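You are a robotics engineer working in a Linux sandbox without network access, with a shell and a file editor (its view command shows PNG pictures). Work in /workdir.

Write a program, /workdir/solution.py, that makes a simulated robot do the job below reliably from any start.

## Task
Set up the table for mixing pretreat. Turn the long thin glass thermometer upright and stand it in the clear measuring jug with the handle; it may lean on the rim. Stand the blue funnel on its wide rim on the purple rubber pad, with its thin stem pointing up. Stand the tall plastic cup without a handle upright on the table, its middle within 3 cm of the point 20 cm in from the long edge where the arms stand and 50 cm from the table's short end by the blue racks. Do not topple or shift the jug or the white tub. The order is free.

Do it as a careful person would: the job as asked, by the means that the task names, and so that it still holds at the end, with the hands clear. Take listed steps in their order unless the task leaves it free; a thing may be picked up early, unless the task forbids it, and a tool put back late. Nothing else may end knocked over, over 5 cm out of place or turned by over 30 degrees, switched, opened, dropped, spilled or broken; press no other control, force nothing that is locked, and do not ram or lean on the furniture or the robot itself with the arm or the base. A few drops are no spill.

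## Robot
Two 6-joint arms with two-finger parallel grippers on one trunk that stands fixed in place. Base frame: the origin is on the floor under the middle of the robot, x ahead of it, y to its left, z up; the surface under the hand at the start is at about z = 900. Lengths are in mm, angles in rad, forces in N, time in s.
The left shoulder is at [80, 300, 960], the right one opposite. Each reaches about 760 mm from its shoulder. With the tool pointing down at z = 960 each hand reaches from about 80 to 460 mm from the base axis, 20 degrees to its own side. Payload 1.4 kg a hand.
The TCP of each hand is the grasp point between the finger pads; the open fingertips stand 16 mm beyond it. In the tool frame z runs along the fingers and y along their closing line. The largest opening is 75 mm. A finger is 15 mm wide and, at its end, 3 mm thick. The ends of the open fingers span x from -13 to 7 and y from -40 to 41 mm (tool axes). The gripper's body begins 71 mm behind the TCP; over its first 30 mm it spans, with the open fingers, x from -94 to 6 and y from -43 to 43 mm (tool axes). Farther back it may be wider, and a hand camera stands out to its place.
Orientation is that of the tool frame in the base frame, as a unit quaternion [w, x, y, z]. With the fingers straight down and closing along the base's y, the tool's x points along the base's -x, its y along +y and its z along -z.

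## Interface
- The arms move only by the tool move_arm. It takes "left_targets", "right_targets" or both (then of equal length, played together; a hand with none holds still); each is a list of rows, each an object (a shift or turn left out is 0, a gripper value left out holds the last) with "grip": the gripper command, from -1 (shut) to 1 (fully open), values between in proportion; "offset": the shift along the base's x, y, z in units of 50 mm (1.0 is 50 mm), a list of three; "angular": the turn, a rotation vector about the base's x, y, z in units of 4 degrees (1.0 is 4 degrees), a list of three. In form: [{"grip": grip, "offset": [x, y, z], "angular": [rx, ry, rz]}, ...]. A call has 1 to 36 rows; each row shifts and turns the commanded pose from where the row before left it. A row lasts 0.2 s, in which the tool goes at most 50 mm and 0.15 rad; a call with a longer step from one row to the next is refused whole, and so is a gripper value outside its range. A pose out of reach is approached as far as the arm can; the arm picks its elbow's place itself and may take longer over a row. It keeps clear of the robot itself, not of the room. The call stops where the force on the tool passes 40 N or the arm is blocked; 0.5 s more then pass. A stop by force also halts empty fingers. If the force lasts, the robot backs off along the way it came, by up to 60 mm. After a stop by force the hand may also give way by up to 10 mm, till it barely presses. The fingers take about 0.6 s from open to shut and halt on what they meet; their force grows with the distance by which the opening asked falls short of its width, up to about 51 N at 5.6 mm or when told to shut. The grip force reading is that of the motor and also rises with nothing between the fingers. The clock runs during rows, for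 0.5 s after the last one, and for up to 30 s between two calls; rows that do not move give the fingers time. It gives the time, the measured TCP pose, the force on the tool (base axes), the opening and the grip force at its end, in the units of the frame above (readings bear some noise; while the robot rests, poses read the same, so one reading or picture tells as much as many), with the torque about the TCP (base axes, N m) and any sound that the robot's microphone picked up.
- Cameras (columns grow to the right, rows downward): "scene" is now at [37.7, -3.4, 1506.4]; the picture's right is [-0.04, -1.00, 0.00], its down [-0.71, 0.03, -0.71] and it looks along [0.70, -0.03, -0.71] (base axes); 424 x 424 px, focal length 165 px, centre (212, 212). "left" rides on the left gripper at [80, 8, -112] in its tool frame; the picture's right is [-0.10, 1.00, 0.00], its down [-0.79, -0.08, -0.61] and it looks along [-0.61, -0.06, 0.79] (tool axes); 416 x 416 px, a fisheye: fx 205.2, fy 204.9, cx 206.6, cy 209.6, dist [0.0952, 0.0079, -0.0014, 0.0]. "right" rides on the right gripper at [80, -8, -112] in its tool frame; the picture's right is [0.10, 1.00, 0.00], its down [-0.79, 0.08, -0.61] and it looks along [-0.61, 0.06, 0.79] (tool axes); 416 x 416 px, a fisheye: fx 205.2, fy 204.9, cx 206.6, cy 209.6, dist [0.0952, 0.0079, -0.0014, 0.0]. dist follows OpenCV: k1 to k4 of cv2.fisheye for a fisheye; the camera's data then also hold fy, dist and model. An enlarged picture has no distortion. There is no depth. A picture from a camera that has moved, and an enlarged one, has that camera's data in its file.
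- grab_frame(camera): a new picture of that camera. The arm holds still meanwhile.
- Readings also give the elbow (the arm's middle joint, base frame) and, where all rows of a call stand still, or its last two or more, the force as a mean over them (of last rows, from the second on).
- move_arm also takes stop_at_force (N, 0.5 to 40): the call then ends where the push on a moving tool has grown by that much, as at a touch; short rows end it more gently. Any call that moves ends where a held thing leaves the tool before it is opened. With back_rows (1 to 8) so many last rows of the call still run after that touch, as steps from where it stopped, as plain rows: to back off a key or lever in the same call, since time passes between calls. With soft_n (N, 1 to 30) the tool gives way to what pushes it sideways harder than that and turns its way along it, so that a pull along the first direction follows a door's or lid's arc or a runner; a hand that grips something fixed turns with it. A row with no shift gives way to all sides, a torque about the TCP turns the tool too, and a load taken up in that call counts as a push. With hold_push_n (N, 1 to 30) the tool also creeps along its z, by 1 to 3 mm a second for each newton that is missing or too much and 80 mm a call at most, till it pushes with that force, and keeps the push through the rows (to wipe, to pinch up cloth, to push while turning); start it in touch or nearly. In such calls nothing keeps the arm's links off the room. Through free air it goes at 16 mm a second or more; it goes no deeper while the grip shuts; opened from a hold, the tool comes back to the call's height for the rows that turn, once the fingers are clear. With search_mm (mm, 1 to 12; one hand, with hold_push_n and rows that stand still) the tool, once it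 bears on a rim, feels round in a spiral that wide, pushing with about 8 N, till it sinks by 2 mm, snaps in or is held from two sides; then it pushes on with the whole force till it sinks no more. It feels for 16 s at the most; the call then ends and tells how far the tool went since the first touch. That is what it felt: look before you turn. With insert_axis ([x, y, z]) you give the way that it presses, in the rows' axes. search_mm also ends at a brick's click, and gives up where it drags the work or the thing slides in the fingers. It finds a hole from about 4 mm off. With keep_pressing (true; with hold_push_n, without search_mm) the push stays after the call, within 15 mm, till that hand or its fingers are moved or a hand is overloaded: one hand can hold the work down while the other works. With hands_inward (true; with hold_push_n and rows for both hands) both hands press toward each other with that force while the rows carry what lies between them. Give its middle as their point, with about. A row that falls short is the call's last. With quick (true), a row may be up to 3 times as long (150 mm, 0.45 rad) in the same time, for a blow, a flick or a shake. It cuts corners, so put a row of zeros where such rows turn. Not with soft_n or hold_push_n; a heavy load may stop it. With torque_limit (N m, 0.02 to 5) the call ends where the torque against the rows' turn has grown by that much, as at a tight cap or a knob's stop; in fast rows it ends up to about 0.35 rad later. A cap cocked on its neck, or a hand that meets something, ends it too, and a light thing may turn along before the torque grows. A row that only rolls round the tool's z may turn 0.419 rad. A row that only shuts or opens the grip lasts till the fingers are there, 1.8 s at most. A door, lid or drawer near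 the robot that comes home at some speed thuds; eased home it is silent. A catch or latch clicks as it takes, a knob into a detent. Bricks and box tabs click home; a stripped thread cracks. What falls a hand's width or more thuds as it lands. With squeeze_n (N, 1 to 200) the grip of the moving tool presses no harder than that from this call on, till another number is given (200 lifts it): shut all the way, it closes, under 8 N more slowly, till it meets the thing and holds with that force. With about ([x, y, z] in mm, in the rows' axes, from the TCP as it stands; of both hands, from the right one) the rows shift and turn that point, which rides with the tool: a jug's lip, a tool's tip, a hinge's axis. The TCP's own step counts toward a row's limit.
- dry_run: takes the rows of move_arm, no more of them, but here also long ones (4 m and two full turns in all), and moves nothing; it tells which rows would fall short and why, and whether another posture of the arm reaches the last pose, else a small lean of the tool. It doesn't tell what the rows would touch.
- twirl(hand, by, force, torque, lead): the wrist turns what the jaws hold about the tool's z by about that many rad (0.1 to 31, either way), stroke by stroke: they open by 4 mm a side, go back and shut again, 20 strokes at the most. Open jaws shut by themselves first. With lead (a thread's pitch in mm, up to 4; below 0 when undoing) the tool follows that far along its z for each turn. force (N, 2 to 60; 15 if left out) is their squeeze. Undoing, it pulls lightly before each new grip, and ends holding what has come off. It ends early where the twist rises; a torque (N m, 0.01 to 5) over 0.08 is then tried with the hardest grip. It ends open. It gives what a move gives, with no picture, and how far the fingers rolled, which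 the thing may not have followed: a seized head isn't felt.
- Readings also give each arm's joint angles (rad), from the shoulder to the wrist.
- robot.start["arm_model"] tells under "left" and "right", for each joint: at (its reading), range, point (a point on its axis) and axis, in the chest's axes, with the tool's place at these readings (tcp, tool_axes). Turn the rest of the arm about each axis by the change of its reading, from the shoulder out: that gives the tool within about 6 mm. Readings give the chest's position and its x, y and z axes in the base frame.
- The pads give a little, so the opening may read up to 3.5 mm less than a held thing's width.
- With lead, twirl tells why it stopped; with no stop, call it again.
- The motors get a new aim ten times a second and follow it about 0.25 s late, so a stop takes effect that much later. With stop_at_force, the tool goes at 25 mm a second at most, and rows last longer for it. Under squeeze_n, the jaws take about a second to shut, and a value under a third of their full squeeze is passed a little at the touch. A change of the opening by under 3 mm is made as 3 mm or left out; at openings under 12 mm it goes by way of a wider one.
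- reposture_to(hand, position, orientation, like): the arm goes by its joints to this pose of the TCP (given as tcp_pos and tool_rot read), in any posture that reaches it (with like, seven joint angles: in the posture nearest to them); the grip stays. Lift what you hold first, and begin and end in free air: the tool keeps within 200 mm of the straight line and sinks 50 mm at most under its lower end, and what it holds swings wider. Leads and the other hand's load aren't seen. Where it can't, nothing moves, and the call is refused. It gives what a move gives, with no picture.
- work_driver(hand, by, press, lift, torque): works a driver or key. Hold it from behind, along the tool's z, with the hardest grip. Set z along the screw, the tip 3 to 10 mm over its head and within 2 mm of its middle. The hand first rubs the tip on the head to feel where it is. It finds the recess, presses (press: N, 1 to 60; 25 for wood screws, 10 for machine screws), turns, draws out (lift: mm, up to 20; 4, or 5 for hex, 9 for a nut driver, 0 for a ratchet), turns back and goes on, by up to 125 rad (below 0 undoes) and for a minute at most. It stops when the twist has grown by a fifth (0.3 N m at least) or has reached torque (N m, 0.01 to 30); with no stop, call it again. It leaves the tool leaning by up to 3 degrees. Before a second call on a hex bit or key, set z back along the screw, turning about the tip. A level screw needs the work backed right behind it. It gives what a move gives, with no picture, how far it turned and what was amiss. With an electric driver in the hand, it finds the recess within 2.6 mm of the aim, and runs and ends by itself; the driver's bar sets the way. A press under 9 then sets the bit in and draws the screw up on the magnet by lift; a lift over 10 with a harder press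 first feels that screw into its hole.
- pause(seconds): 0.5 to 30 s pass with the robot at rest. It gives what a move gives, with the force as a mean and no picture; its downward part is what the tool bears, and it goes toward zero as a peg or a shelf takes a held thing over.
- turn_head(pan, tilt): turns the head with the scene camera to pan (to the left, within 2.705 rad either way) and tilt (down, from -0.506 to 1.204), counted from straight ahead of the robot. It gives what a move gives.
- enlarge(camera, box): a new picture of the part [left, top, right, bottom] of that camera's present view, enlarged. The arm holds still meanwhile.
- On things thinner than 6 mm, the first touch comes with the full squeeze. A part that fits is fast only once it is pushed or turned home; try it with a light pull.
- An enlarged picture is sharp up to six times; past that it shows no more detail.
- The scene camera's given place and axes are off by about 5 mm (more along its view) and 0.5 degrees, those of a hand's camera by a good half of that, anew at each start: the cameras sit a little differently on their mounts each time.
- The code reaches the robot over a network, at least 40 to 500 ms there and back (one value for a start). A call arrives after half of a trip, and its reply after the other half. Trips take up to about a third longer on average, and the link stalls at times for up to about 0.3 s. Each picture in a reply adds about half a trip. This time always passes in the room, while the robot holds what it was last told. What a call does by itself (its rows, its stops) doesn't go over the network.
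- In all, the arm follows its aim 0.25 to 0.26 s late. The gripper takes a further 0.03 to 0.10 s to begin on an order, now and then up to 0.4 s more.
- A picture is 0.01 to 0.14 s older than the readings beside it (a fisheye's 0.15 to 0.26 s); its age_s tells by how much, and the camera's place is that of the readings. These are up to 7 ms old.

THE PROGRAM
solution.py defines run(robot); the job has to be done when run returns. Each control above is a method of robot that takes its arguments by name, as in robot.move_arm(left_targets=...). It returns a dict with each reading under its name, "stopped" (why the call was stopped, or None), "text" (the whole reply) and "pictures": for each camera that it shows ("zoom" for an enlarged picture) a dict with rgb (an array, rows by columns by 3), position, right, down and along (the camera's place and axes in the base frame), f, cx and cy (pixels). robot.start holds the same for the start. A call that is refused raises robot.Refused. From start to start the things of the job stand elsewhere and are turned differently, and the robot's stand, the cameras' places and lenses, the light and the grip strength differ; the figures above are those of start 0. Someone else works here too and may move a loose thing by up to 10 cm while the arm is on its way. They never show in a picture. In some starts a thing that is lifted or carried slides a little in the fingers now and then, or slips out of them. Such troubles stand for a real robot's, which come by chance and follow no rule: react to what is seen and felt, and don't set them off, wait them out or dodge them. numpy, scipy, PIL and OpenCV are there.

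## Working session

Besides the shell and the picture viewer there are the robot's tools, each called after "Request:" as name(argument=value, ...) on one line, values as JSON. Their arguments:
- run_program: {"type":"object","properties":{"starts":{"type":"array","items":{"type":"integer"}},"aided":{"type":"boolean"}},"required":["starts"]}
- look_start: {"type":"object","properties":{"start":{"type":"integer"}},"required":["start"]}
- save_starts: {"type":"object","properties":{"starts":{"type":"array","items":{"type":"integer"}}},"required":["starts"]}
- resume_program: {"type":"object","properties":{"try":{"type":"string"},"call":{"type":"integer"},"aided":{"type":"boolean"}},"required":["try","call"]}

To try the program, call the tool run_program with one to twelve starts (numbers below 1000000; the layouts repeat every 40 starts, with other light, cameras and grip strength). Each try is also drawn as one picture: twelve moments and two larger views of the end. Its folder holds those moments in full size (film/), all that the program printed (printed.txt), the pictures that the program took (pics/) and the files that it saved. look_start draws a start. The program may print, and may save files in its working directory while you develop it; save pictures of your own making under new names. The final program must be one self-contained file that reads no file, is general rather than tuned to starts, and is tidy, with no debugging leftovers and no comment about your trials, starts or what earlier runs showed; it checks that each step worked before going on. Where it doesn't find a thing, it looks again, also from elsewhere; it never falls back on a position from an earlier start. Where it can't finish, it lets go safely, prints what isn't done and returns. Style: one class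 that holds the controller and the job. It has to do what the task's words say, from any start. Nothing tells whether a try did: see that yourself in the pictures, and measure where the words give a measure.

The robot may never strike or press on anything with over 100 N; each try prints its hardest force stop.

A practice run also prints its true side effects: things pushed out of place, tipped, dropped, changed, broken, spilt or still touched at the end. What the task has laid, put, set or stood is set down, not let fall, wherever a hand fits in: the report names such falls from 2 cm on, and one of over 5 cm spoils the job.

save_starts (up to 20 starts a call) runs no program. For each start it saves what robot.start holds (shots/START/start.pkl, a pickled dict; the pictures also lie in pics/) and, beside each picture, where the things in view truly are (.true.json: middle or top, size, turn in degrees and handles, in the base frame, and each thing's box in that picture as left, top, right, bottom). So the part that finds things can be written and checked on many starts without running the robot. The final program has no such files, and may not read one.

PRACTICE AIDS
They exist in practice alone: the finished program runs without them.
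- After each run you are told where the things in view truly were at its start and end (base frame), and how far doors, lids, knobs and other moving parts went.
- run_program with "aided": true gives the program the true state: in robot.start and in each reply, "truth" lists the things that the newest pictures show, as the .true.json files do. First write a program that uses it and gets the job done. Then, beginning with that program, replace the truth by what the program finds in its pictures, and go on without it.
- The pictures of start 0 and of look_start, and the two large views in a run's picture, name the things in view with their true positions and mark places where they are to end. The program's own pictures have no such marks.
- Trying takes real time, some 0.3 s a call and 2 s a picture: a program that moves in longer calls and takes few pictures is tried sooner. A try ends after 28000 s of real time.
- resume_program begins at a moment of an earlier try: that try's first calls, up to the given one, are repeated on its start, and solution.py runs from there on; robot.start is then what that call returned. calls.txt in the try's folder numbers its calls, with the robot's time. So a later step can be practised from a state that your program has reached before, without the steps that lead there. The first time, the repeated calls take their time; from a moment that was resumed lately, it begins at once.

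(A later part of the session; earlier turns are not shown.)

View /workdir/runs/042_start2013/film.png

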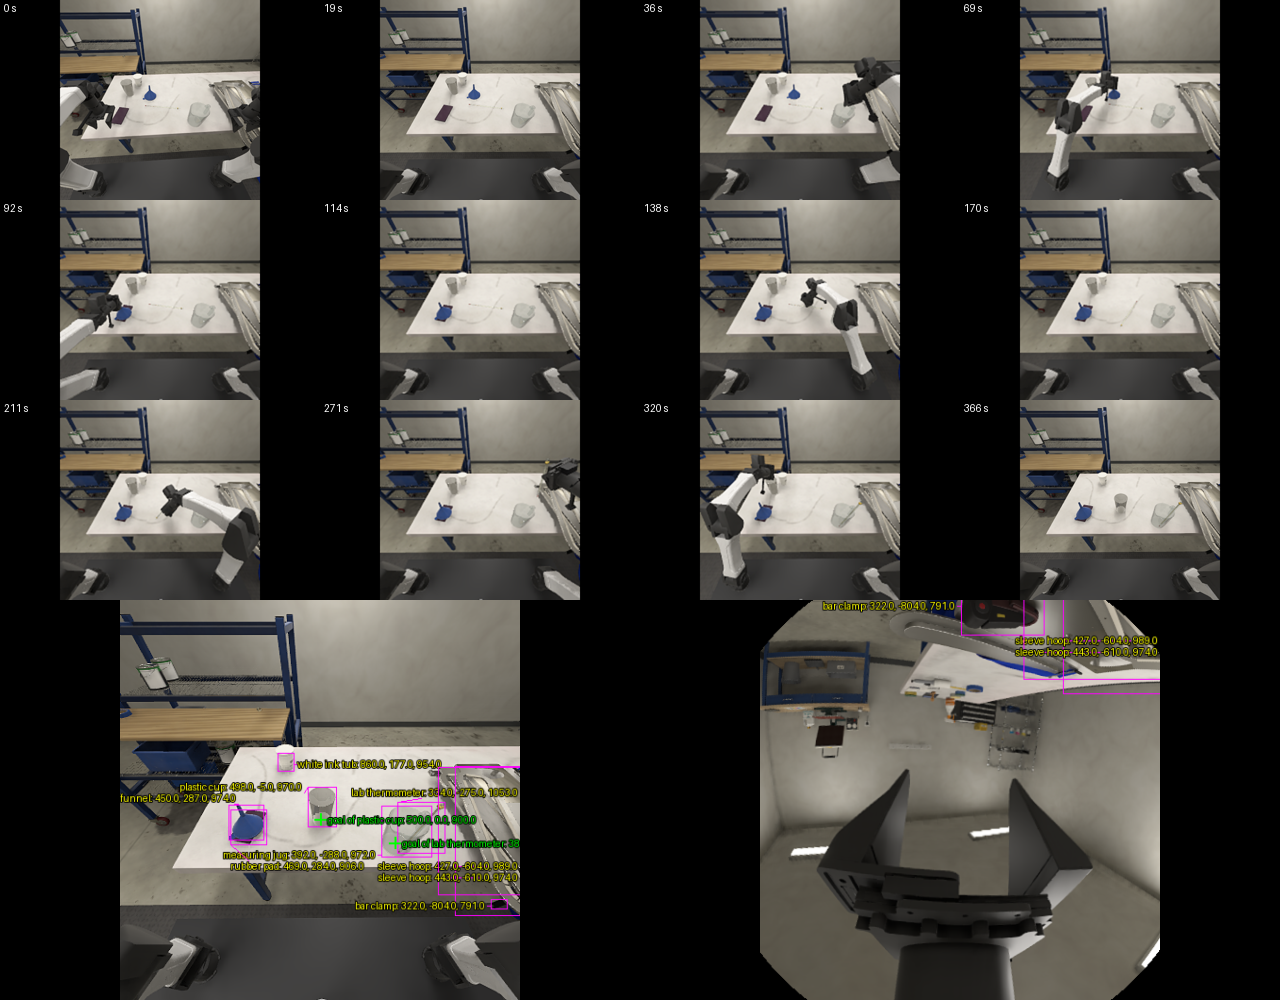

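View /workdir/runs/042_start2023/film.png

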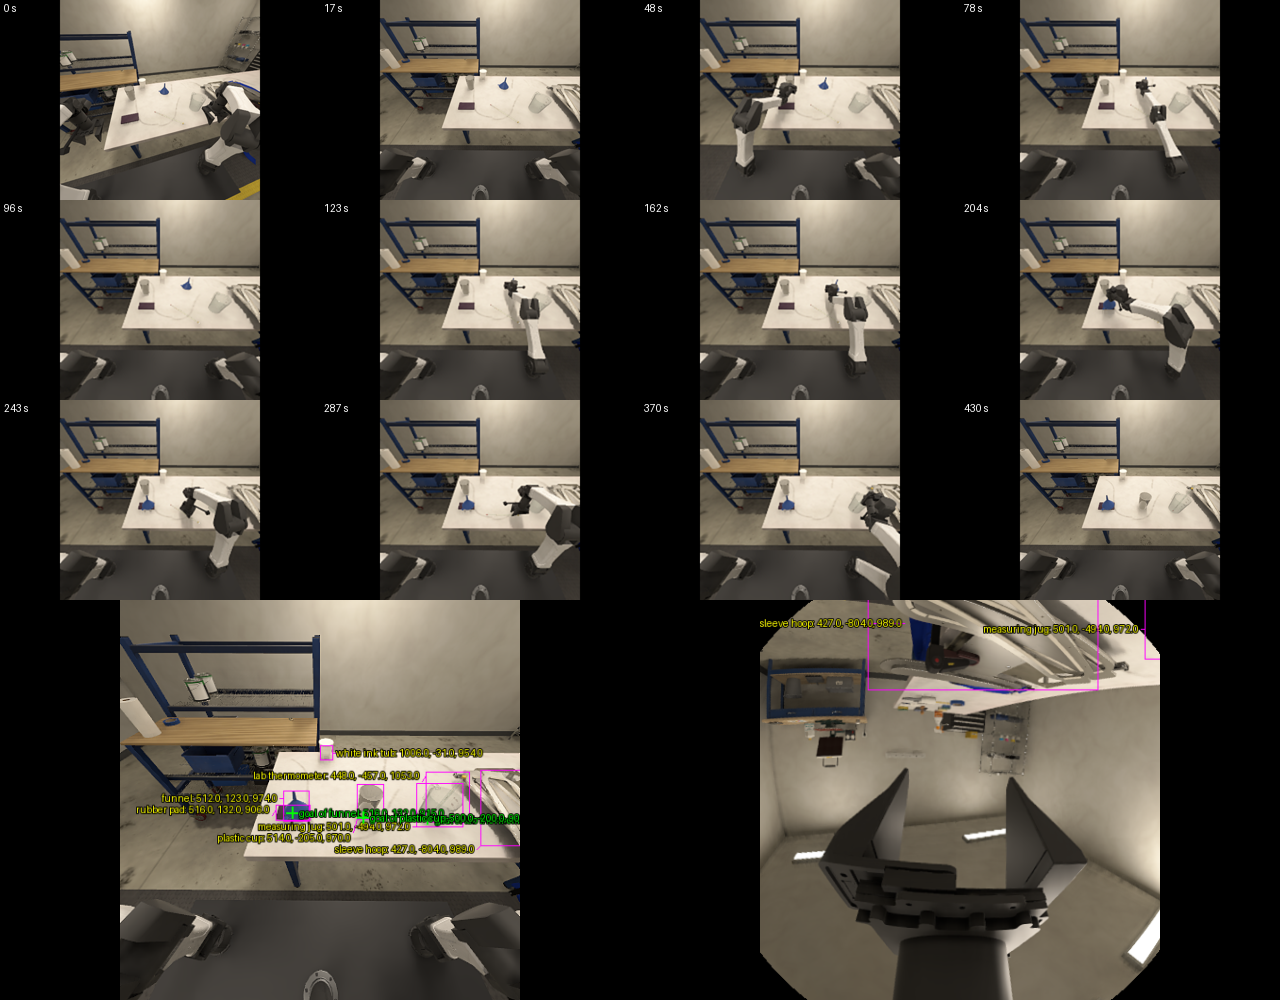

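Request:
run_program(starts=[2024,2025,2026,2027,2028,2029,2030,2031,2032,2033,2034,2035], aided=false)

```text
start 2024: the program ran to its end; ended at 449 s after 223 calls; force stops 0; side effects: none; picture: runs/043_start2024/film.png
truly, at the start (base frame, mm): lab thermometer middle [463.0, 9.0, 905.0], turned 77.0 degrees; measuring jug middle [662.0, -335.0, 972.0], turned -20.0 degrees; funnel middle [645.0, -52.0, 962.0], turned 96.0 degrees; rubber pad middle [619.0, 329.0, 906.0], turned -60.0 degrees; plastic cup middle [797.0, 325.0, 970.0], turned -170.0 degrees; white table far end top [780.0, -20.0, 900.0], turned 0.0 degrees; white ink tub middle [874.0, -20.0, 954.0], turned -131.0 degrees; sleeve hoop middle [527.0, -604.0, 989.0], turned -16.0 degrees; sleeve hoop middle [543.0, -610.0, 974.0], turned 0.0 degrees
truly, at the end (base frame, mm): lab thermometer middle [614.0, -369.0, 1053.0], turned -115.0 degrees; measuring jug middle [662.0, -335.0, 972.0], turned -20.0 degrees; funnel middle [609.0, 326.0, 974.0], turned 127.0 degrees; rubber pad middle [619.0, 329.0, 906.0], turned -60.0 degrees; plastic cup middle [610.0, -11.0, 970.0], turned 134.0 degrees; white table far end top [780.0, -20.0, 900.0], turned 0.0 degrees; white ink tub middle [874.0, -20.0, 954.0], turned -131.0 degrees
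truly, parts that move: second cuff lock turns from 0 (shut) to 100 (open) degrees: -1 at the start, -1 to -1 on the way, -1 at the end
The table is set.

start 2025: the program ran to its end; ended at 314 s after 152 calls; force stops 0; side effects: none; picture: runs/043_start2025/film.png
truly, at the start (base frame, mm): lab thermometer middle [440.0, 57.0, 905.0], turned -119.0 degrees; measuring jug middle [614.0, -260.0, 972.0], turned 88.0 degrees; funnel middle [751.0, -17.0, 962.0], turned 68.0 degrees; rubber pad middle [562.0, 292.0, 906.0], turned -126.0 degrees; plastic cup middle [766.0, 395.0, 970.0], turned -133.0 degrees; white table far end top [680.0, -20.0, 900.0], turned 0.0 degrees; white ink tub middle [936.0, 2.0, 954.0], turned 94.0 degrees; sleeve hoop middle [427.0, -604.0, 989.0], turned -16.0 degrees; sleeve hoop middle [443.0, -610.0, 974.0], turned 0.0 degrees; bar clamp middle [322.0, -804.0, 791.0], turned 0.0 degrees; sleeve platen middle [473.0, -809.0, 941.0], turned 0.0 degrees
truly, at the end (base frame, mm): lab thermometer middle [561.0, -275.0, 1053.0], turned -179.0 degrees; measuring jug middle [614.0, -260.0, 972.0], turned 88.0 degrees; funnel middle [562.0, 296.0, 974.0], turned 94.0 degrees; rubber pad middle [562.0, 292.0, 906.0], turned -126.0 degrees; plastic cup middle [504.0, -4.0, 970.0], turned -135.0 degrees; white table far end top [680.0, -20.0, 900.0], turned 0.0 degrees; white ink tub middle [936.0, 2.0, 954.0], turned 94.0 degrees; sleeve hoop middle [427.0, -604.0, 989.0], turned -16.0 degrees; bar clamp middle [322.0, -804.0, 791.0], turned 0.0 degrees; sleeve hoop middle [443.0, -610.0, 974.0], turned 0.0 degrees
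truly, parts that move: second cuff lock turns from 0 (shut) to 100 (open) degrees: -1 at the start, -1 to -1 on the way, -1 at the end
The table is set.

start 2026: the program ran to its end; ended at 371 s after 221 calls; force stops 0; side effects: plastic cup tipped; picture: runs/043_start2026/film.png
truly, at the start (base frame, mm): lab thermometer middle [478.0, 28.0, 905.0], turned 107.0 degrees; measuring jug middle [492.0, -340.0, 972.0], turned -122.0 degrees; funnel middle [683.0, -75.0, 962.0], turned -106.0 degrees; rubber pad middle [627.0, 180.0, 906.0], turned 128.0 degrees; plastic cup middle [831.0, 288.0, 970.0], turned -80.0 degrees; white table far end top [780.0, -120.0, 900.0], turned 0.0 degrees; white ink tub middle [932.0, -11.0, 954.0], turned -90.0 degrees
truly, at the end (base frame, mm): lab thermometer middle [449.0, -330.0, 1053.0], turned -166.0 degrees; measuring jug middle [492.0, -340.0, 972.0], turned -122.0 degrees; funnel middle [623.0, 163.0, 974.0], turned -85.0 degrees; rubber pad middle [627.0, 180.0, 906.0], turned 128.0 degrees; plastic cup middle [625.0, 360.0, 41.0], turned -11.0 degrees; white table far end top [780.0, -120.0, 900.0], turned 0.0 degrees; white ink tub middle [932.0, -11.0, 954.0], turned -90.0 degrees
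Moving the cup: the left arm stopped: stopped in row 5 (left hand): the held thing left the tool; the commanded pose is now the measured one
Not done: the cup does not stand on its spot

start 2027: the program ran to its end; ended at 203 s after 115 calls; force stops 0; side effects: none; picture: runs/043_start2027/film.png
truly, at the start (base frame, mm): lab thermometer middle [421.0, -19.0, 905.0], turned 50.0 degrees; measuring jug middle [398.0, -258.0, 972.0], turned -100.0 degrees; funnel middle [666.0, -100.0, 962.0], turned -111.0 degrees; rubber pad middle [417.0, 231.0, 906.0], turned -67.0 degrees; plastic cup middle [625.0, 302.0, 970.0], turned -130.0 degrees; white table far end top [680.0, -20.0, 900.0], turned 0.0 degrees; white ink tub middle [783.0, 144.0, 954.0], turned 77.0 degrees; sleeve hoop middle [427.0, -604.0, 989.0], turned -16.0 degrees; sleeve hoop middle [443.0, -610.0, 974.0], turned 0.0 degrees; bar clamp middle [322.0, -804.0, 791.0], turned 0.0 degrees; sleeve platen middle [473.0, -809.0, 941.0], turned 0.0 degrees
truly, at the end (base frame, mm): lab thermometer middle [396.0, -188.0, 1053.0], turned 97.0 degrees; measuring jug middle [398.0, -258.0, 972.0], turned -100.0 degrees; funnel middle [417.0, 219.0, 974.0], turned -67.0 degrees; rubber pad middle [417.0, 231.0, 906.0], turned -67.0 degrees; plastic cup middle [503.0, -8.0, 970.0], turned -164.0 degrees; white table far end top [680.0, -20.0, 900.0], turned 0.0 degrees; white ink tub middle [783.0, 144.0, 954.0], turned 77.0 degrees; sleeve hoop middle [427.0, -604.0, 989.0], turned -16.0 degrees; bar clamp middle [322.0, -804.0, 791.0], turned 0.0 degrees; sleeve hoop middle [443.0, -610.0, 974.0], turned 0.0 degrees
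The table is set.

start 2028: the program ran to its end; ended at 528 s after 261 calls; force stops 0; side effects: none; picture: runs/043_start2028/film.png
truly, at the start (base frame, mm): lab thermometer middle [491.0, -91.0, 905.0], turned 48.0 degrees; measuring jug middle [668.0, -318.0, 972.0], turned 7.0 degrees; funnel middle [796.0, -84.0, 962.0], turned 141.0 degrees; rubber pad middle [566.0, 330.0, 906.0], turned 177.0 degrees; plastic cup middle [708.0, 95.0, 970.0], turned -114.0 degrees; white table far end top [730.0, -70.0, 900.0], turned 0.0 degrees; white ink tub middle [916.0, 133.0, 954.0], turned -178.0 degrees; sleeve hoop middle [477.0, -654.0, 989.0], turned -16.0 degrees; sleeve hoop middle [493.0, -660.0, 974.0], turned 0.0 degrees
truly, at the end (base frame, mm): lab thermometer middle [609.0, -325.0, 1024.0], turned -167.0 degrees; measuring jug middle [668.0, -318.0, 972.0], turned 7.0 degrees; funnel middle [559.0, 323.0, 974.0], turned -146.0 degrees; rubber pad middle [566.0, 330.0, 906.0], turned 177.0 degrees; plastic cup middle [545.0, -66.0, 970.0], turned -129.0 degrees; white ink tub middle [916.0, 133.0, 954.0], turned -178.0 degrees; sleeve hoop middle [477.0, -654.0, 989.0], turned -16.0 degrees
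truly, parts that move: second cuff lock turns from 0 (shut) to 100 (open) degrees: -1 at the start, -1 to -1 on the way, -1 at the end
Moving the cup: the cup is not in the hand
Moving the cup: the left hand cannot line up with the cup
The table is set.

start 2029: the program ran to its end; ended at 332 s after 178 calls; force stops 0; side effects: none; picture: runs/043_start2029/film.png
truly, at the start (base frame, mm): lab thermometer middle [537.0, 73.0, 905.0], turned -38.0 degrees; measuring jug middle [561.0, -325.0, 972.0], turned 147.0 degrees; funnel middle [770.0, 162.0, 962.0], turned -102.0 degrees; rubber pad middle [563.0, 322.0, 906.0], turned -37.0 degrees; plastic cup middle [772.0, 317.0, 970.0], turned 156.0 degrees; white table far end top [830.0, -70.0, 900.0], turned 0.0 degrees; white ink tub middle [966.0, 225.0, 954.0], turned 160.0 degrees
truly, at the end (base frame, mm): lab thermometer middle [522.0, -333.0, 1053.0], turned -179.0 degrees; measuring jug middle [561.0, -325.0, 972.0], turned 147.0 degrees; funnel middle [566.0, 309.0, 974.0], turned -92.0 degrees; rubber pad middle [563.0, 322.0, 906.0], turned -37.0 degrees; plastic cup middle [650.0, -51.0, 970.0], turned 107.0 degrees; white ink tub middle [966.0, 225.0, 954.0], turned 160.0 degrees
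The table is set.

start 2030: the program ran to its end; ended at 827 s after 438 calls; force stops 0; side effects: none; picture: runs/043_start2030/film.png
truly, at the start (base frame, mm): lab thermometer middle [511.0, 102.0, 905.0], turned 157.0 degrees; measuring jug middle [578.0, -228.0, 972.0], turned 166.0 degrees; funnel middle [746.0, 26.0, 962.0], turned 1.0 degrees; rubber pad middle [587.0, 327.0, 906.0], turned 92.0 degrees; plastic cup middle [758.0, 364.0, 970.0], turned 134.0 degrees; white table far end top [780.0, -20.0, 900.0], turned 0.0 degrees; white ink tub middle [938.0, -3.0, 954.0], turned 79.0 degrees; sleeve hoop middle [527.0, -604.0, 989.0], turned -16.0 degrees; sleeve hoop middle [543.0, -610.0, 974.0], turned 0.0 degrees
truly, at the end (base frame, mm): lab thermometer middle [436.0, -32.0, 905.0], turned 92.0 degrees; measuring jug middle [578.0, -228.0, 972.0], turned 166.0 degrees; funnel middle [595.0, 328.0, 974.0], turned 29.0 degrees; rubber pad middle [587.0, 327.0, 906.0], turned 92.0 degrees; plastic cup middle [580.0, 7.0, 970.0], turned 145.0 degrees; white ink tub middle [938.0, -3.0, 954.0], turned 79.0 degrees
Moving the rod: the right arm stopped: stopped in row 6 (right hand): the held thing left the tool; the commanded pose is now the measured one
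Moving the rod: the right arm stopped: stopped in row 10 (right hand): the held thing left the tool; the commanded pose is now the measured one
Moving the rod: the jug is not where it was
Moving the rod: the jug is not where it was
Moving the rod: the jug is not where it was
Moving the rod: the jug is not where it was
Moving the rod: the right arm stopped: stopped in row 1 (right hand): the held thing left the tool; the commanded pose is now the measured one
Moving the rod: the jug is not where it was
Moving the rod: the jug is not where it was
Moving the rod: the jug is not where it was
Not done: the thermometer does not stand in the jug

start 2031: the program ran to its end; ended at 230 s after 114 calls; force stops 0; side effects: none; picture: runs/043_start2031/film.png
truly, at the start (base frame, mm): lab thermometer middle [417.0, -101.0, 905.0], turned 152.0 degrees; measuring jug middle [498.0, -327.0, 972.0], turned -51.0 degrees; funnel middle [672.0, 65.0, 962.0], turned -166.0 degrees; rubber pad middle [366.0, 274.0, 906.0], turned 174.0 degrees; plastic cup middle [652.0, 266.0, 970.0], turned 61.0 degrees; white table far end top [680.0, -120.0, 900.0], turned 0.0 degrees; white ink tub middle [854.0, 178.0, 954.0], turned 160.0 degrees; sleeve hoop middle [427.0, -704.0, 989.0], turned -16.0 degrees; sleeve hoop middle [443.0, -710.0, 974.0], turned 0.0 degrees
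truly, at the end (base frame, mm): lab thermometer middle [437.0, -316.0, 1053.0], turned -178.0 degrees; measuring jug middle [498.0, -327.0, 972.0], turned -51.0 degrees; funnel middle [361.0, 267.0, 974.0], turned -150.0 degrees; rubber pad middle [366.0, 274.0, 906.0], turned 174.0 degrees; plastic cup middle [502.0, -101.0, 970.0], turned 23.0 degrees; white table far end top [680.0, -120.0, 900.0], turned 0.0 degrees; white ink tub middle [854.0, 178.0, 954.0], turned 160.0 degrees; sleeve hoop middle [427.0, -704.0, 989.0], turned -16.0 degrees; sleeve hoop middle [443.0, -710.0, 974.0], turned 0.0 degrees
The table is set.

start 2032: the program ran to its end; ended at 398 s after 207 calls; force stops 0; side effects: none; picture: runs/043_start2032/film.png
truly, at the start (base frame, mm): lab thermometer middle [477.0, -117.0, 905.0], turned -154.0 degrees; measuring jug middle [502.0, -343.0, 972.0], turned 130.0 degrees; funnel middle [566.0, 90.0, 962.0], turned -25.0 degrees; rubber pad middle [524.0, 304.0, 906.0], turned 66.0 degrees; plastic cup middle [672.0, 267.0, 970.0], turned -103.0 degrees; white table far end top [730.0, -120.0, 900.0], turned 0.0 degrees; white ink tub middle [869.0, -5.0, 954.0], turned 67.0 degrees
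truly, at the end (base frame, mm): lab thermometer middle [476.0, -392.0, 1053.0], turned -124.0 degrees; measuring jug middle [502.0, -343.0, 972.0], turned 130.0 degrees; funnel middle [533.0, 296.0, 974.0], turned 0.0 degrees; rubber pad middle [524.0, 304.0, 906.0], turned 66.0 degrees; plastic cup middle [560.0, -100.0, 970.0], turned -159.0 degrees; white table far end top [730.0, -120.0, 900.0], turned 0.0 degrees; white ink tub middle [869.0, -5.0, 954.0], turned 67.0 degrees; sleeve hoop middle [477.0, -704.0, 989.0], turned -16.0 degrees
Moving the rod: the right hand does not see the rod where it was
Moving the rod: the right arm stopped: stopped in row 22 (right hand): the held thing left the tool; the commanded pose is now the measured one
The table is set.

start 2033: the program ran to its end; ended at 491 s after 264 calls; force stops 0; side effects: none; picture: runs/043_start2033/film.png
truly, at the start (base frame, mm): lab thermometer middle [446.0, -18.0, 905.0], turned -116.0 degrees; measuring jug middle [617.0, -300.0, 972.0], turned 121.0 degrees; funnel middle [663.0, 77.0, 962.0], turned -82.0 degrees; rubber pad middle [571.0, 267.0, 906.0], turned 87.0 degrees; plastic cup middle [772.0, 386.0, 970.0], turned -39.0 degrees; white table far end top [730.0, -20.0, 900.0], turned 0.0 degrees; white ink tub middle [994.0, 124.0, 954.0], turned 84.0 degrees; sleeve hoop middle [477.0, -604.0, 989.0], turned -16.0 degrees; sleeve hoop middle [493.0, -610.0, 974.0], turned 0.0 degrees
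truly, at the end (base frame, mm): lab thermometer middle [573.0, -313.0, 1053.0], turned -177.0 degrees; measuring jug middle [617.0, -300.0, 972.0], turned 121.0 degrees; funnel middle [574.0, 255.0, 974.0], turned -67.0 degrees; rubber pad middle [571.0, 267.0, 906.0], turned 87.0 degrees; plastic cup middle [547.0, -1.0, 970.0], turned -2.0 degrees; white ink tub middle [994.0, 124.0, 954.0], turned 84.0 degrees; bar clamp middle [372.0, -804.0, 791.0], turned 0.0 degrees; sleeve hoop middle [477.0, -604.0, 989.0], turned -16.0 degrees
truly, parts that move: second cuff lock turns from 0 (shut) to 100 (open) degrees: -1 at the start, -1 to -1 on the way, -1 at the end
Drawing the cup nearer: the left hand does not see the cup where it was
The table is set.

start 2034: the program ran to its end; ended at 263 s after 139 calls; force stops 0; side effects: none; picture: runs/043_start2034/film.png
truly, at the start (base frame, mm): lab thermometer middle [400.0, -70.0, 905.0], turned 154.0 degrees; measuring jug middle [519.0, -311.0, 972.0], turned -174.0 degrees; funnel middle [672.0, 13.0, 962.0], turned -178.0 degrees; rubber pad middle [549.0, 186.0, 906.0], turned -40.0 degrees; plastic cup middle [625.0, 337.0, 970.0], turned -13.0 degrees; white table far end top [680.0, -70.0, 900.0], turned 0.0 degrees; white ink tub middle [880.0, -6.0, 954.0], turned -91.0 degrees; sleeve hoop middle [427.0, -654.0, 989.0], turned -16.0 degrees; sleeve hoop middle [443.0, -660.0, 974.0], turned 0.0 degrees; bar clamp middle [322.0, -854.0, 791.0], turned 0.0 degrees
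truly, at the end (base frame, mm): lab thermometer middle [482.0, -310.0, 1053.0], turned -173.0 degrees; measuring jug middle [519.0, -311.0, 972.0], turned -174.0 degrees; funnel middle [541.0, 179.0, 974.0], turned -170.0 degrees; rubber pad middle [549.0, 186.0, 906.0], turned -40.0 degrees; plastic cup middle [517.0, -53.0, 970.0], turned -45.0 degrees; white table far end top [680.0, -70.0, 900.0], turned 0.0 degrees; white ink tub middle [880.0, -6.0, 954.0], turned -91.0 degrees; sleeve hoop middle [427.0, -654.0, 989.0], turned -16.0 degrees; sleeve hoop middle [443.0, -660.0, 974.0], turned 0.0 degrees; bar clamp middle [322.0, -854.0, 791.0], turned 0.0 degrees
The table is set.

start 2035: the program ran to its end; ended at 385 s after 199 calls; force stops 0; side effects: none; picture: runs/043_start2035/film.png
truly, at the start (base frame, mm): lab thermometer middle [586.0, -98.0, 905.0], turned 108.0 degrees; measuring jug middle [412.0, -348.0, 972.0], turned 172.0 degrees; funnel middle [737.0, -86.0, 962.0], turned 168.0 degrees; rubber pad middle [565.0, 282.0, 906.0], turned 166.0 degrees; plastic cup middle [726.0, 118.0, 970.0], turned 87.0 degrees; white table far end top [680.0, -120.0, 900.0], turned 0.0 degrees; white ink tub middle [902.0, -142.0, 954.0], turned 30.0 degrees; sleeve hoop middle [427.0, -704.0, 989.0], turned -16.0 degrees; sleeve hoop middle [443.0, -710.0, 974.0], turned 0.0 degrees
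truly, at the end (base frame, mm): lab thermometer middle [389.0, -315.0, 1053.0], turned 131.0 degrees; measuring jug middle [412.0, -348.0, 972.0], turned 172.0 degrees; funnel middle [563.0, 268.0, 974.0], turned -132.0 degrees; rubber pad middle [565.0, 282.0, 906.0], turned 166.0 degrees; plastic cup middle [513.0, -106.0, 970.0], turned 71.0 degrees; white table far end top [680.0, -120.0, 900.0], turned 0.0 degrees; white ink tub middle [902.0, -142.0, 954.0], turned 30.0 degrees; sleeve hoop middle [427.0, -704.0, 989.0], turned -16.0 degrees; sleeve hoop middle [443.0, -710.0, 974.0], turned 0.0 degrees
Moving the rod: the right arm stopped: stopped in row 7 (right hand): the held thing left the tool; the commanded pose is now the measured one
The table is set.
```

```bash
cd /workdir && sed -n 1,330p solution.py
```

```text
"""Sets the table for mixing pretreat: thermometer into the jug, funnel onto the pad, cup onto its spot.

Lengths are in mm and angles in radians unless a name or comment says degrees.
"""
import itertools

import cv2
import numpy as np
from scipy.optimize import least_squares, minimize
from scipy.spatial.transform import Rotation

UP = np.array([0.0, 0.0, 1.0])
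TABLE_Z = 900.0
TABLE_DEPTH = 766.0
WORK_LENGTH = 1000.0            # of free table, from the short end to the sleeve press
PRESS_TOP = 1045.0
SPOT_IN, SPOT_ALONG = 200.0, 500.0

# Turned things as (radius, height) from the foot up.
PROFILE = {
    'cup': [(35.0, 0.0), (47.0, 136.0), (48.7, 138.5)],
    'funnel': [(57.5, 0.0), (57.5, 4.0), (8.0, 70.0), (5.6, 125.0)],
    'jug': [(50.0, 0.0), (60.0, 145.0)],
    'tub': [(31.0, 0.0), (43.0, 98.0), (47.0, 98.1), (47.0, 108.0)],
}
# The room that they take up, with handle or tab, as cylinders (radius, top).
ENVELOPE = {'cup': [(50, 141)], 'tub': [(49, 110)], 'jug': [(112, 147)],
            'funnel': [(78, 8), (50, 30), (30, 60), (12, 126)]}
JUG_PARTS = [(0, 62), (-42, 32), (87, 26)]      # body, spout and handle as (distance toward the handle, radius)
# How well an outline has to show to the scene camera, and to a hand's camera.
MIN_MERIT = {'cup': 0.6, 'jug': 0.58, 'tub': 0.45, 'rod': 0.35}
SIGHT_MERIT = {'cup': 0.38, 'funnel': 0.45, 'rod': 0.45}
PAD_SIZE = (150.0, 85.0, 12.0)
ROD_LENGTH, ROD_RADIUS, SHAFT_RADIUS = 300.0, 5.0, 4.2
BULB_AT, COLLAR_AT = 8.5, 281.5     # from the thermometer's lower end

SIDE = {'left': 1.0, 'right': -1.0}
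JOINT_LOW = np.array([-2.0, -1.51, 0.42, -1.51, -1.51, -2.035])
JOINT_HIGH = np.array([2.0, 2.035, 2.95, 1.51, 1.51, 2.035])
JOINT_RESERVE = np.array([0.1, 0.1, 0.25, 0.16, 0.16, 0.2])  # that a plan should leave to the limits
JOINT_SWAY = np.array([3.0, 3.0, 2.0, 1.0, 1.0, 0.5])        # how much each joint counts in a path's length
JOINT_FRICTION = np.array([0.001, 0.013, 0.010, 0.009, 0.0015, 0.001])
# The independent ways in which the true joint angles stray from their readings, one standard deviation each.
PLAY_MODES = np.radians([[0.5, 0, 0, 0, 0, 0], [0, 2.5, -3.3, 2.8, 0, 0], [0, 0.45, 0.2, 0, 0, 0],
                         [0, 0, 0, 1.1, 0, 0], [0.35, 0, 0, 0, 1.8, 0], [0, 0, 0, 0, 0, 3.5]])
FLEX = np.array([0, -0.5, 1, -0.5, 0, 0])                    # hardly moves the tool of a stretched arm
WRIST_TO_TCP = np.array([44.0, 0.0, 166.3])
HOME = np.array([1.22, -0.30, 1.20, 1.00, 0.0, 0.0])         # hand high and out to the side
FOLDED = [(-0.45, 1.55, 1.45), (-0.55, 1.35, 1.45)]          # shoulder, elbow and wrist on the way there
LOOKOUT = (0.0, 1.25, 1.4)                                   # and with the hand's camera over the table
MAX_OPENING = 75.0

# The hand as balls (x, y, z, radius) in the tool frame; a finger's y counts from its inner face.
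FINGER_BALLS = np.array([(0, 1, 9, 7), (-4, 3, -8, 11), (-12, 6, -27, 18), (-14, 10, -52, 20),
                         (-55, 8, -55, 24)], float)
HAND_BALLS = np.array([(-44, 0, -95, 50), (-44, 0, -135, 40), (-44, 0, -166, 42), (-88, 0, -166, 36),
                       (45, 0, -120, 20), (80, 0, -112, 18)], float)
ARM_RADIUS = 40.0

OPENING = {'cup': 28.0, 'funnel': 50.0, 'rod': 36.0}
SQUEEZE = {'cup': 25.0, 'funnel': 20.0, 'rod': 22.0}
MAY_MOVE = 100.0                # how far someone else may shift a thing
CARRY_LIFT = {'cup': 30.0, 'funnel': 45.0, 'rod': 30.0}     # a funnel that slides down the fingers has to clear the pad
ROD_LEAN, ROD_OFF_MIDDLE = np.radians(5.5), 35.0
JUG_FLOOR = 4.0
OVER_JUG = 185.0                # of the thermometer's lower end, from the jug's floor
# A thing that stands too far from the arms' axes for a sure grip is first drawn nearer: with the shut fingers
# as far as these reach, and beyond that with the thermometer as a rake.
FAR = {'cup': 700.0, 'funnel': 752.0}
FINGER_REACH = 772.0
SWEPT_AT = {'cup': (41.0, 66.0), 'funnel': (7.5, 90.0)}     # radius and height, low enough for it not to tip
STOPOVER_COST = 6.0
MAX_TRANSFERS, MAX_SWEEPS = 12, 16                          # of one thing

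THINGS = ('pad', 'rod', 'funnel', 'cup', 'jug', 'tub')
TASKS = {'cup': 'the cup does not stand on its spot', 'funnel': 'the funnel does not stand on the pad',
         'rod': 'the thermometer does not stand in the jug'}


class PretreatTable:
    """Looks at the table, plans one transfer, makes it, and looks again till all three things stand right."""

    class Trouble(Exception):
        """A step didn't work out."""

    def __init__(self, robot):
        self.robot = robot
        self.mishaps = self.Trouble, robot.Refused, ValueError      # the last from a fit that breaks down
        self.reading = robot.start
        self.aim = {hand: self.read_pose(hand) for hand in SIDE}    # the commanded poses
        self.play = {hand: np.zeros(6) for hand in SIDE}            # true joint angles less their readings
        self.head_error = np.zeros(6)
        self.head_tilt = self.lens = self.corner = self.inward = None
        self.handle = None                                          # the ways that the jug's handle may point
        self.scene, self.last_seen = {}, {}                         # the things' places, now and at earlier looks
        self.laid = {name: [] for name in TASKS}                    # the places that each thing was brought to
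        self.sweep_limit = dict.fromkeys(FAR, FINGER_REACH)         # how far off the fingers still get beside a thing
        self.grips, self.grip_costs = {}, {}
        for name, grips in (('cup', self.cup_grips()), ('funnel', self.funnel_grips()), ('rod', self.rod_grips())):
            self.grips[name], self.grip_costs[name] = (np.array(column) for column in zip(*grips))
        self.mistrust = {(name, hand): np.zeros(len(grips)) for name, grips in self.grips.items() for hand in SIDE}

    # ------------------------------------------------------------------ optics

    @staticmethod
    def unit(v):
        return v / np.maximum(np.linalg.norm(v, axis=-1, keepdims=True), 1e-9)

    @staticmethod
    def heading(angle):
        return np.stack([np.cos(angle), np.sin(angle), np.zeros_like(angle)], -1)

    @staticmethod
    def as_view(shot):
        """A picture with its camera; the colours are smoothed, and raised so that their logarithm is tame."""
        rgb = np.asarray(shot['rgb'], np.float32)
        return {'eye': np.array(shot['position'], float),
                'axes': np.array([shot['right'], shot['down'], shot['along']], float),
                'focal': np.array([shot['f'], shot.get('fy', shot['f'])], float),
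                'centre': np.array([shot['cx'], shot['cy']], float),
                'dist': shot['dist'] if shot.get('model') == 'fisheye' else None,
                'rgb': cv2.GaussianBlur(rgb + 12, (0, 0), 0.8),
                'hidden': np.zeros(rgb.shape[:2], bool)}

    @staticmethod
    def displaced(view, change):
        """The view with its camera shifted by change[:3] and turned by change[3:6] degrees."""
        turn = Rotation.from_rotvec(change[3:6], degrees=True).as_matrix()
        return dict(view, eye=view['eye'] + change[:3], axes=view['axes'] @ turn.T)

    @staticmethod
    def project(view, points):
        d = (np.asarray(points, float) - view['eye']) @ view['axes'].T
        if view['dist'] is None:
            return view['centre'] + view['focal'] * d[..., :2] / np.maximum(d[..., 2:], 1.0)
        r = np.maximum(np.linalg.norm(d[..., :2], axis=-1, keepdims=True), 1e-9)
        angle = np.arctan2(r, d[..., 2:])
        bent = angle * np.polyval([*view['dist'][::-1], 1.0], angle ** 2)
        return view['centre'] + view['focal'] * d[..., :2] * bent / r

    def ray(self, view, pixels):
        xy = (np.asarray(pixels, float) - view['centre']) / view['focal']
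        depth = np.ones_like(xy[..., :1])
        if view['dist'] is not None:
            angle = bent = np.maximum(np.linalg.norm(xy, axis=-1, keepdims=True), 1e-9)
            for _ in range(8):
                angle = bent / np.polyval([*view['dist'][::-1], 1.0], angle ** 2)
            xy, depth = xy * np.sin(angle) / bent, np.cos(angle)
        return self.unit(np.concatenate([xy, depth], -1) @ view['axes'])

    def cast(self, view, pixels, height):
        """Where the pixels' rays come down to that height."""
        d = self.ray(view, pixels)
        return view['eye'] + d * (height - view['eye'][2]) / np.minimum(d[..., 2:], -1e-3)

    @staticmethod
    def sample(image, pixels):
        """The image's values at a two-dimensional array of pixels."""
        grid = np.clip(pixels - 0.5, -9, 9999).astype(np.float32)
        return cv2.remap(image, grid[..., 0], grid[..., 1], cv2.INTER_LINEAR, borderMode=cv2.BORDER_REPLICATE)

    @staticmethod
    def in_sight(view, pixels):
        size = np.array(view['hidden'].shape[::-1])
        at = np.clip(pixels, 0, size - 1).astype(int)
        return ((pixels > 3) & (pixels < size - 3)).all(-1) & ~view['hidden'][at[..., 1], at[..., 0]]

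    def trace(self, view, points, tangents):
        """Pixels of an outline and its outward normals in the picture."""
        pixels = self.project(view, points)
        along = self.unit(self.project(view, points + 0.1 * tangents) - pixels)
        return pixels, np.stack([-along[..., 1], along[..., 0]], -1)

    def segment(self, a, b, step):
        t = np.arange(0.5, np.linalg.norm(b - a) / step) * step
        way = self.unit(b - a)
        return a + np.outer(t, way), np.tile(way, (len(t), 1))

    def outline(self, name, foot, eye, step):
        """Points and tangents of the outline of an upright turned thing, and of its top rim."""
        profile = np.array(PROFILE[name])
        offset = eye - foot
        far, bearing = np.hypot(*offset[:2]), np.arctan2(offset[1], offset[0])
        rises = np.diff(np.vstack([[0, 0], profile, [0, profile[-1, 1]]]), axis=0)
        points, tangents = [], []
        for k, (r, z) in enumerate(profile):
            a = np.linspace(0, 2 * np.pi, max(8, int(2 * np.pi * r / step)), endpoint=False)
            below, above = (dz * (far * np.cos(a - bearing) - r) > dr * (offset[2] - z) for dr, dz in rises[k:k + 2])
            convex = rises[k, 0] * rises[k + 1, 1] > rises[k, 1] * rises[k + 1, 0]
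            shown = ((below != above) & convex) | (k == len(profile) - 1 and r > 10)
            points.append(r * self.heading(a[shown]) + z * UP)
            tangents.append(self.heading(a[shown] + np.pi / 2) * np.where(above & ~below, -1, 1)[shown, None]
                            * (-1 if k == len(profile) - 1 and offset[2] < z else 1))
        for (r, z), (dr, dz) in zip(profile[:-1], rises[1:-1]):
            cosine = (r + dr / dz * (offset[2] - z)) / far
            for side in (1, -1) if abs(cosine) < 1 and dz > step else ():
                out = self.heading(bearing + side * np.arccos(cosine))
                p, t = self.segment(r * out + z * UP, (r + dr) * out + (z + dz) * UP, step)
                points.append(p)
                tangents.append(side * t)
        return foot + np.vstack(points), np.vstack(tangents)

    def support(self, view, points, tangents, blur):
        """How well each of many outlines runs along edges of the picture (up to 1)."""
        pixels, normals = self.trace(view, points, tangents)
        light = np.log(cv2.GaussianBlur(view['rgb'].mean(-1), (0, 0), blur))
        slope = self.sample(np.dstack(np.gradient(light)[::-1]), pixels)
        aligned, total = (slope * normals).sum(-1) ** 2, (slope ** 2).sum(-1)
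        seen = self.in_sight(view, pixels)
        merit = ((2 * aligned - total) / (total + (0.007 / blur) ** 2) * seen).sum(1)
        return merit / np.maximum(seen.sum(1), 0.75 * seen.sum(1).max() + 1)

    def nearest_edges(self, view, pixels, normals, width):
        """For each pixel, how far along its normal the likeliest edge lies, and how well it shows (0 to 1)."""
        steps = np.arange(-np.ceil(2 * width) - 1, np.ceil(2 * width) + 1.1, 0.5)
        line = pixels[:, None] + steps[:, None] * normals[:, None]
        sideways = 1.2 * (normals[:, None, ::-1] * [-1, 1])
        tone = sum(self.sample(view['rgb'], line + k * sideways) for k in (-1, 0, 1))
        tone /= tone.mean(1, keepdims=True) + 1
        slope = np.sqrt(((tone[:, 3:-1] - tone[:, 1:-3]) ** 2).mean(-1))
        left, mid, right, steps = slope[:, :-2], slope[:, 1:-1], slope[:, 2:], steps[3:-3]
        peaks = (mid >= left) & (mid > right)
        merit = peaks * mid ** 2 / (mid ** 2 + 0.03 ** 2) * np.exp(-0.5 * (steps / width) ** 2)
        best = np.arange(len(merit)), merit.argmax(1)
        between = (left - right)[best] / np.minimum((left - 2 * mid + right)[best], -1e-9)
        return steps[best[1]] + 0.25 * np.clip(between, -2, 2), merit[best] * self.in_sight(view, pixels)

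    def fit_edges(self, model, start, spread, widths, prior=None):
        """Adjusts parameters till the outlines that model(x, x_held) lists as (view, points, tangents) lie on edges.

        Returns the parameters and, for each outline, how well it is borne out (0 to 1).
        """
        x, spread = np.array(start, float), np.array(spread, float)
        prior = x.copy() if prior is None else prior
        for width in widths:
            parts = model(x, x)
            traces = [self.trace(*part) for part in parts]
            found = [self.nearest_edges(part[0], *trace, width) for part, trace in zip(parts, traces)]
            gap, merit = (np.concatenate(column) for column in zip(*found))
            pixels, normals = (np.vstack(column) for column in zip(*traces))
            jacobian = np.array([
                ((np.vstack([self.project(v, p) for v, p, _ in model(x + nudge, x)]) - pixels) * normals).sum(1)
                for nudge in np.diag(0.01 * spread)]).T / (0.01 * spread)
            step = np.zeros(len(x))
            for _ in range(3):
                weight = merit / (1 + ((gap - jacobian @ step) / (0.7 * width)) ** 2) / (0.5 * (width + 1) ** 2)
                step = np.linalg.solve(jacobian.T @ (jacobian * weight[:, None]) + np.diag(spread ** -2),
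                                       jacobian.T @ (weight * gap) + (prior - x) / spread ** 2)
            x += step
        seen = [max(self.in_sight(part[0], trace[0]).sum(), 12) for part, trace in zip(parts, traces)]
        return x, [merit.sum() / count for (_, merit), count in zip(found, seen)]

    def stitch(self, tiles):
        """One view from enlargements of the same picture, with their exposures matched."""
        focal = tiles[0]['focal']
        corners = np.array([(np.array(c) - t['centre']) * focal / t['focal']
                            for t in tiles for c in ((0, 0), t['hidden'].shape[::-1])])
        centre, size = -corners.min(0), tuple(int(n) for n in np.ptp(corners, axis=0))
        total, weights = np.zeros((*size[::-1], 3), np.float32), np.zeros((*size[::-1], 1), np.float32)
        for tile in tiles:
            scale = focal / tile['focal']
            warp = np.c_[np.diag(scale), centre - scale * tile['centre'] + (scale - 1) / 2]
            tone = cv2.warpAffine(np.log(tile['rgb']), warp, size, borderMode=cv2.BORDER_REPLICATE)
            cover = cv2.dilate(cv2.warpAffine(np.ones(tile['hidden'].shape, np.uint8), warp, size), np.ones((5, 5)))
            weight = np.minimum(cv2.distanceTransform(cover, cv2.DIST_L1, 3), 200)[..., None] ** 2
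            shared = (weights * weight)[..., 0] > 0
            if shared.any():
                tone += np.median(total[shared] / weights[shared] - tone[shared], axis=0)
            total += tone * weight
            weights += weight
        return dict(tiles[0], centre=centre, rgb=np.exp(total / np.maximum(weights, 1e-6)), hidden=weights[..., 0] < 5)

    # ------------------------------------------------------------------ finding things

    def on_table(self, x, y):
        """The point x in from the near edge and y along from the short end."""
        return self.corner + np.multiply.outer(x, self.inward) + np.multiply.outer(y, np.cross(self.inward, UP))

    def edge_gap(self, points):
        """How far inside the free part of the table the points lie."""
        x, y = (points - self.corner) @ self.inward, (points - self.corner) @ np.cross(self.inward, UP)
        return np.minimum(np.minimum(x, TABLE_DEPTH - x), np.minimum(y, WORK_LENGTH - y))

    def table_edges(self, corner, inward):
        along = np.cross(inward, UP)
        far = corner + TABLE_DEPTH * inward
        return [self.segment(corner, corner + WORK_LENGTH * along, 12), self.segment(corner, far, 12),
                self.segment(far, far + WORK_LENGTH * along, 12)]

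    def find_table(self, view):
        """Finds the table's corner by the racks, and how far the scene camera sits from where it is said to."""
        light = np.log(view['rgb'].mean(-1))

        def rise(points, way):
            inside, outside = (self.sample(light, self.project(view, points + k * np.array(way))) for k in (1, -1))
            return np.clip(inside - outside, -0.1, 0.25).mean(1)

        xs, ys = np.arange(180.0, 620.0, 3.0), np.arange(50.0, 900.0, 3.0)
        lines = np.stack(np.broadcast_arrays(xs[:, None], np.linspace(-350, 200, 60), TABLE_Z), -1)
        far = rise(lines + [TABLE_DEPTH, 0, 0], (-18, 0, 0))
        near = xs[(rise(lines, (7, 0, 0)) + cv2.dilate(far, np.ones((15, 1)))[:, 0]).argmax()]
        lines = np.stack(np.broadcast_arrays(near + np.linspace(30, 720, 60), ys[:, None], TABLE_Z), -1)
        end = ys[(rise(lines, (0, -8, 0)) + rise(lines, (0, -30, 0))).argmax()]

        def model(x, _):
            edges = self.table_edges(np.array([x[6], x[7], TABLE_Z]), self.heading(x[8]))
            return [(self.displaced(view, x), *edge) for edge in edges]

        x, merits = self.fit_edges(model, [0] * 6 + [near, end, 0], [3, 3, 3, 0.4, 0.4, 0.4, 30, 30, 0.005],
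                                   (8, 6, 4, 3, 2, 1.5, 1))
        if min(merits) < 0.35:
            return False
        self.head_error, self.corner, self.inward = x[:6], np.array([x[6], x[7], TABLE_Z]), self.heading(x[8])
        return True

    def tint(self, view):
        """The logarithm of the view's colours against that of the bare table."""
        spots = self.on_table(*np.meshgrid(np.arange(10, TABLE_DEPTH, 15), np.arange(10, WORK_LENGTH, 15)))
        pixels = self.project(view, spots)
        tones = self.sample(view['rgb'], pixels)[self.in_sight(view, pixels)]
        if len(tones) < 20:
            tones = view['rgb'].reshape(-1, 3)
        return np.log(view['rgb'] / np.median(tones[tones.sum(1) >= np.median(tones.sum(1))], axis=0))

    def excess(self, view, colour):
        """By how much each pixel is of that colour; below zero where it isn't."""
        red, green, blue = np.moveaxis(self.tint(view), -1, 0)
        redness = np.minimum(red - green, red - blue) - 0.5 * np.abs(green - blue)
        return {'red': redness - 0.25,
                'pale red': redness - 0.09,
```

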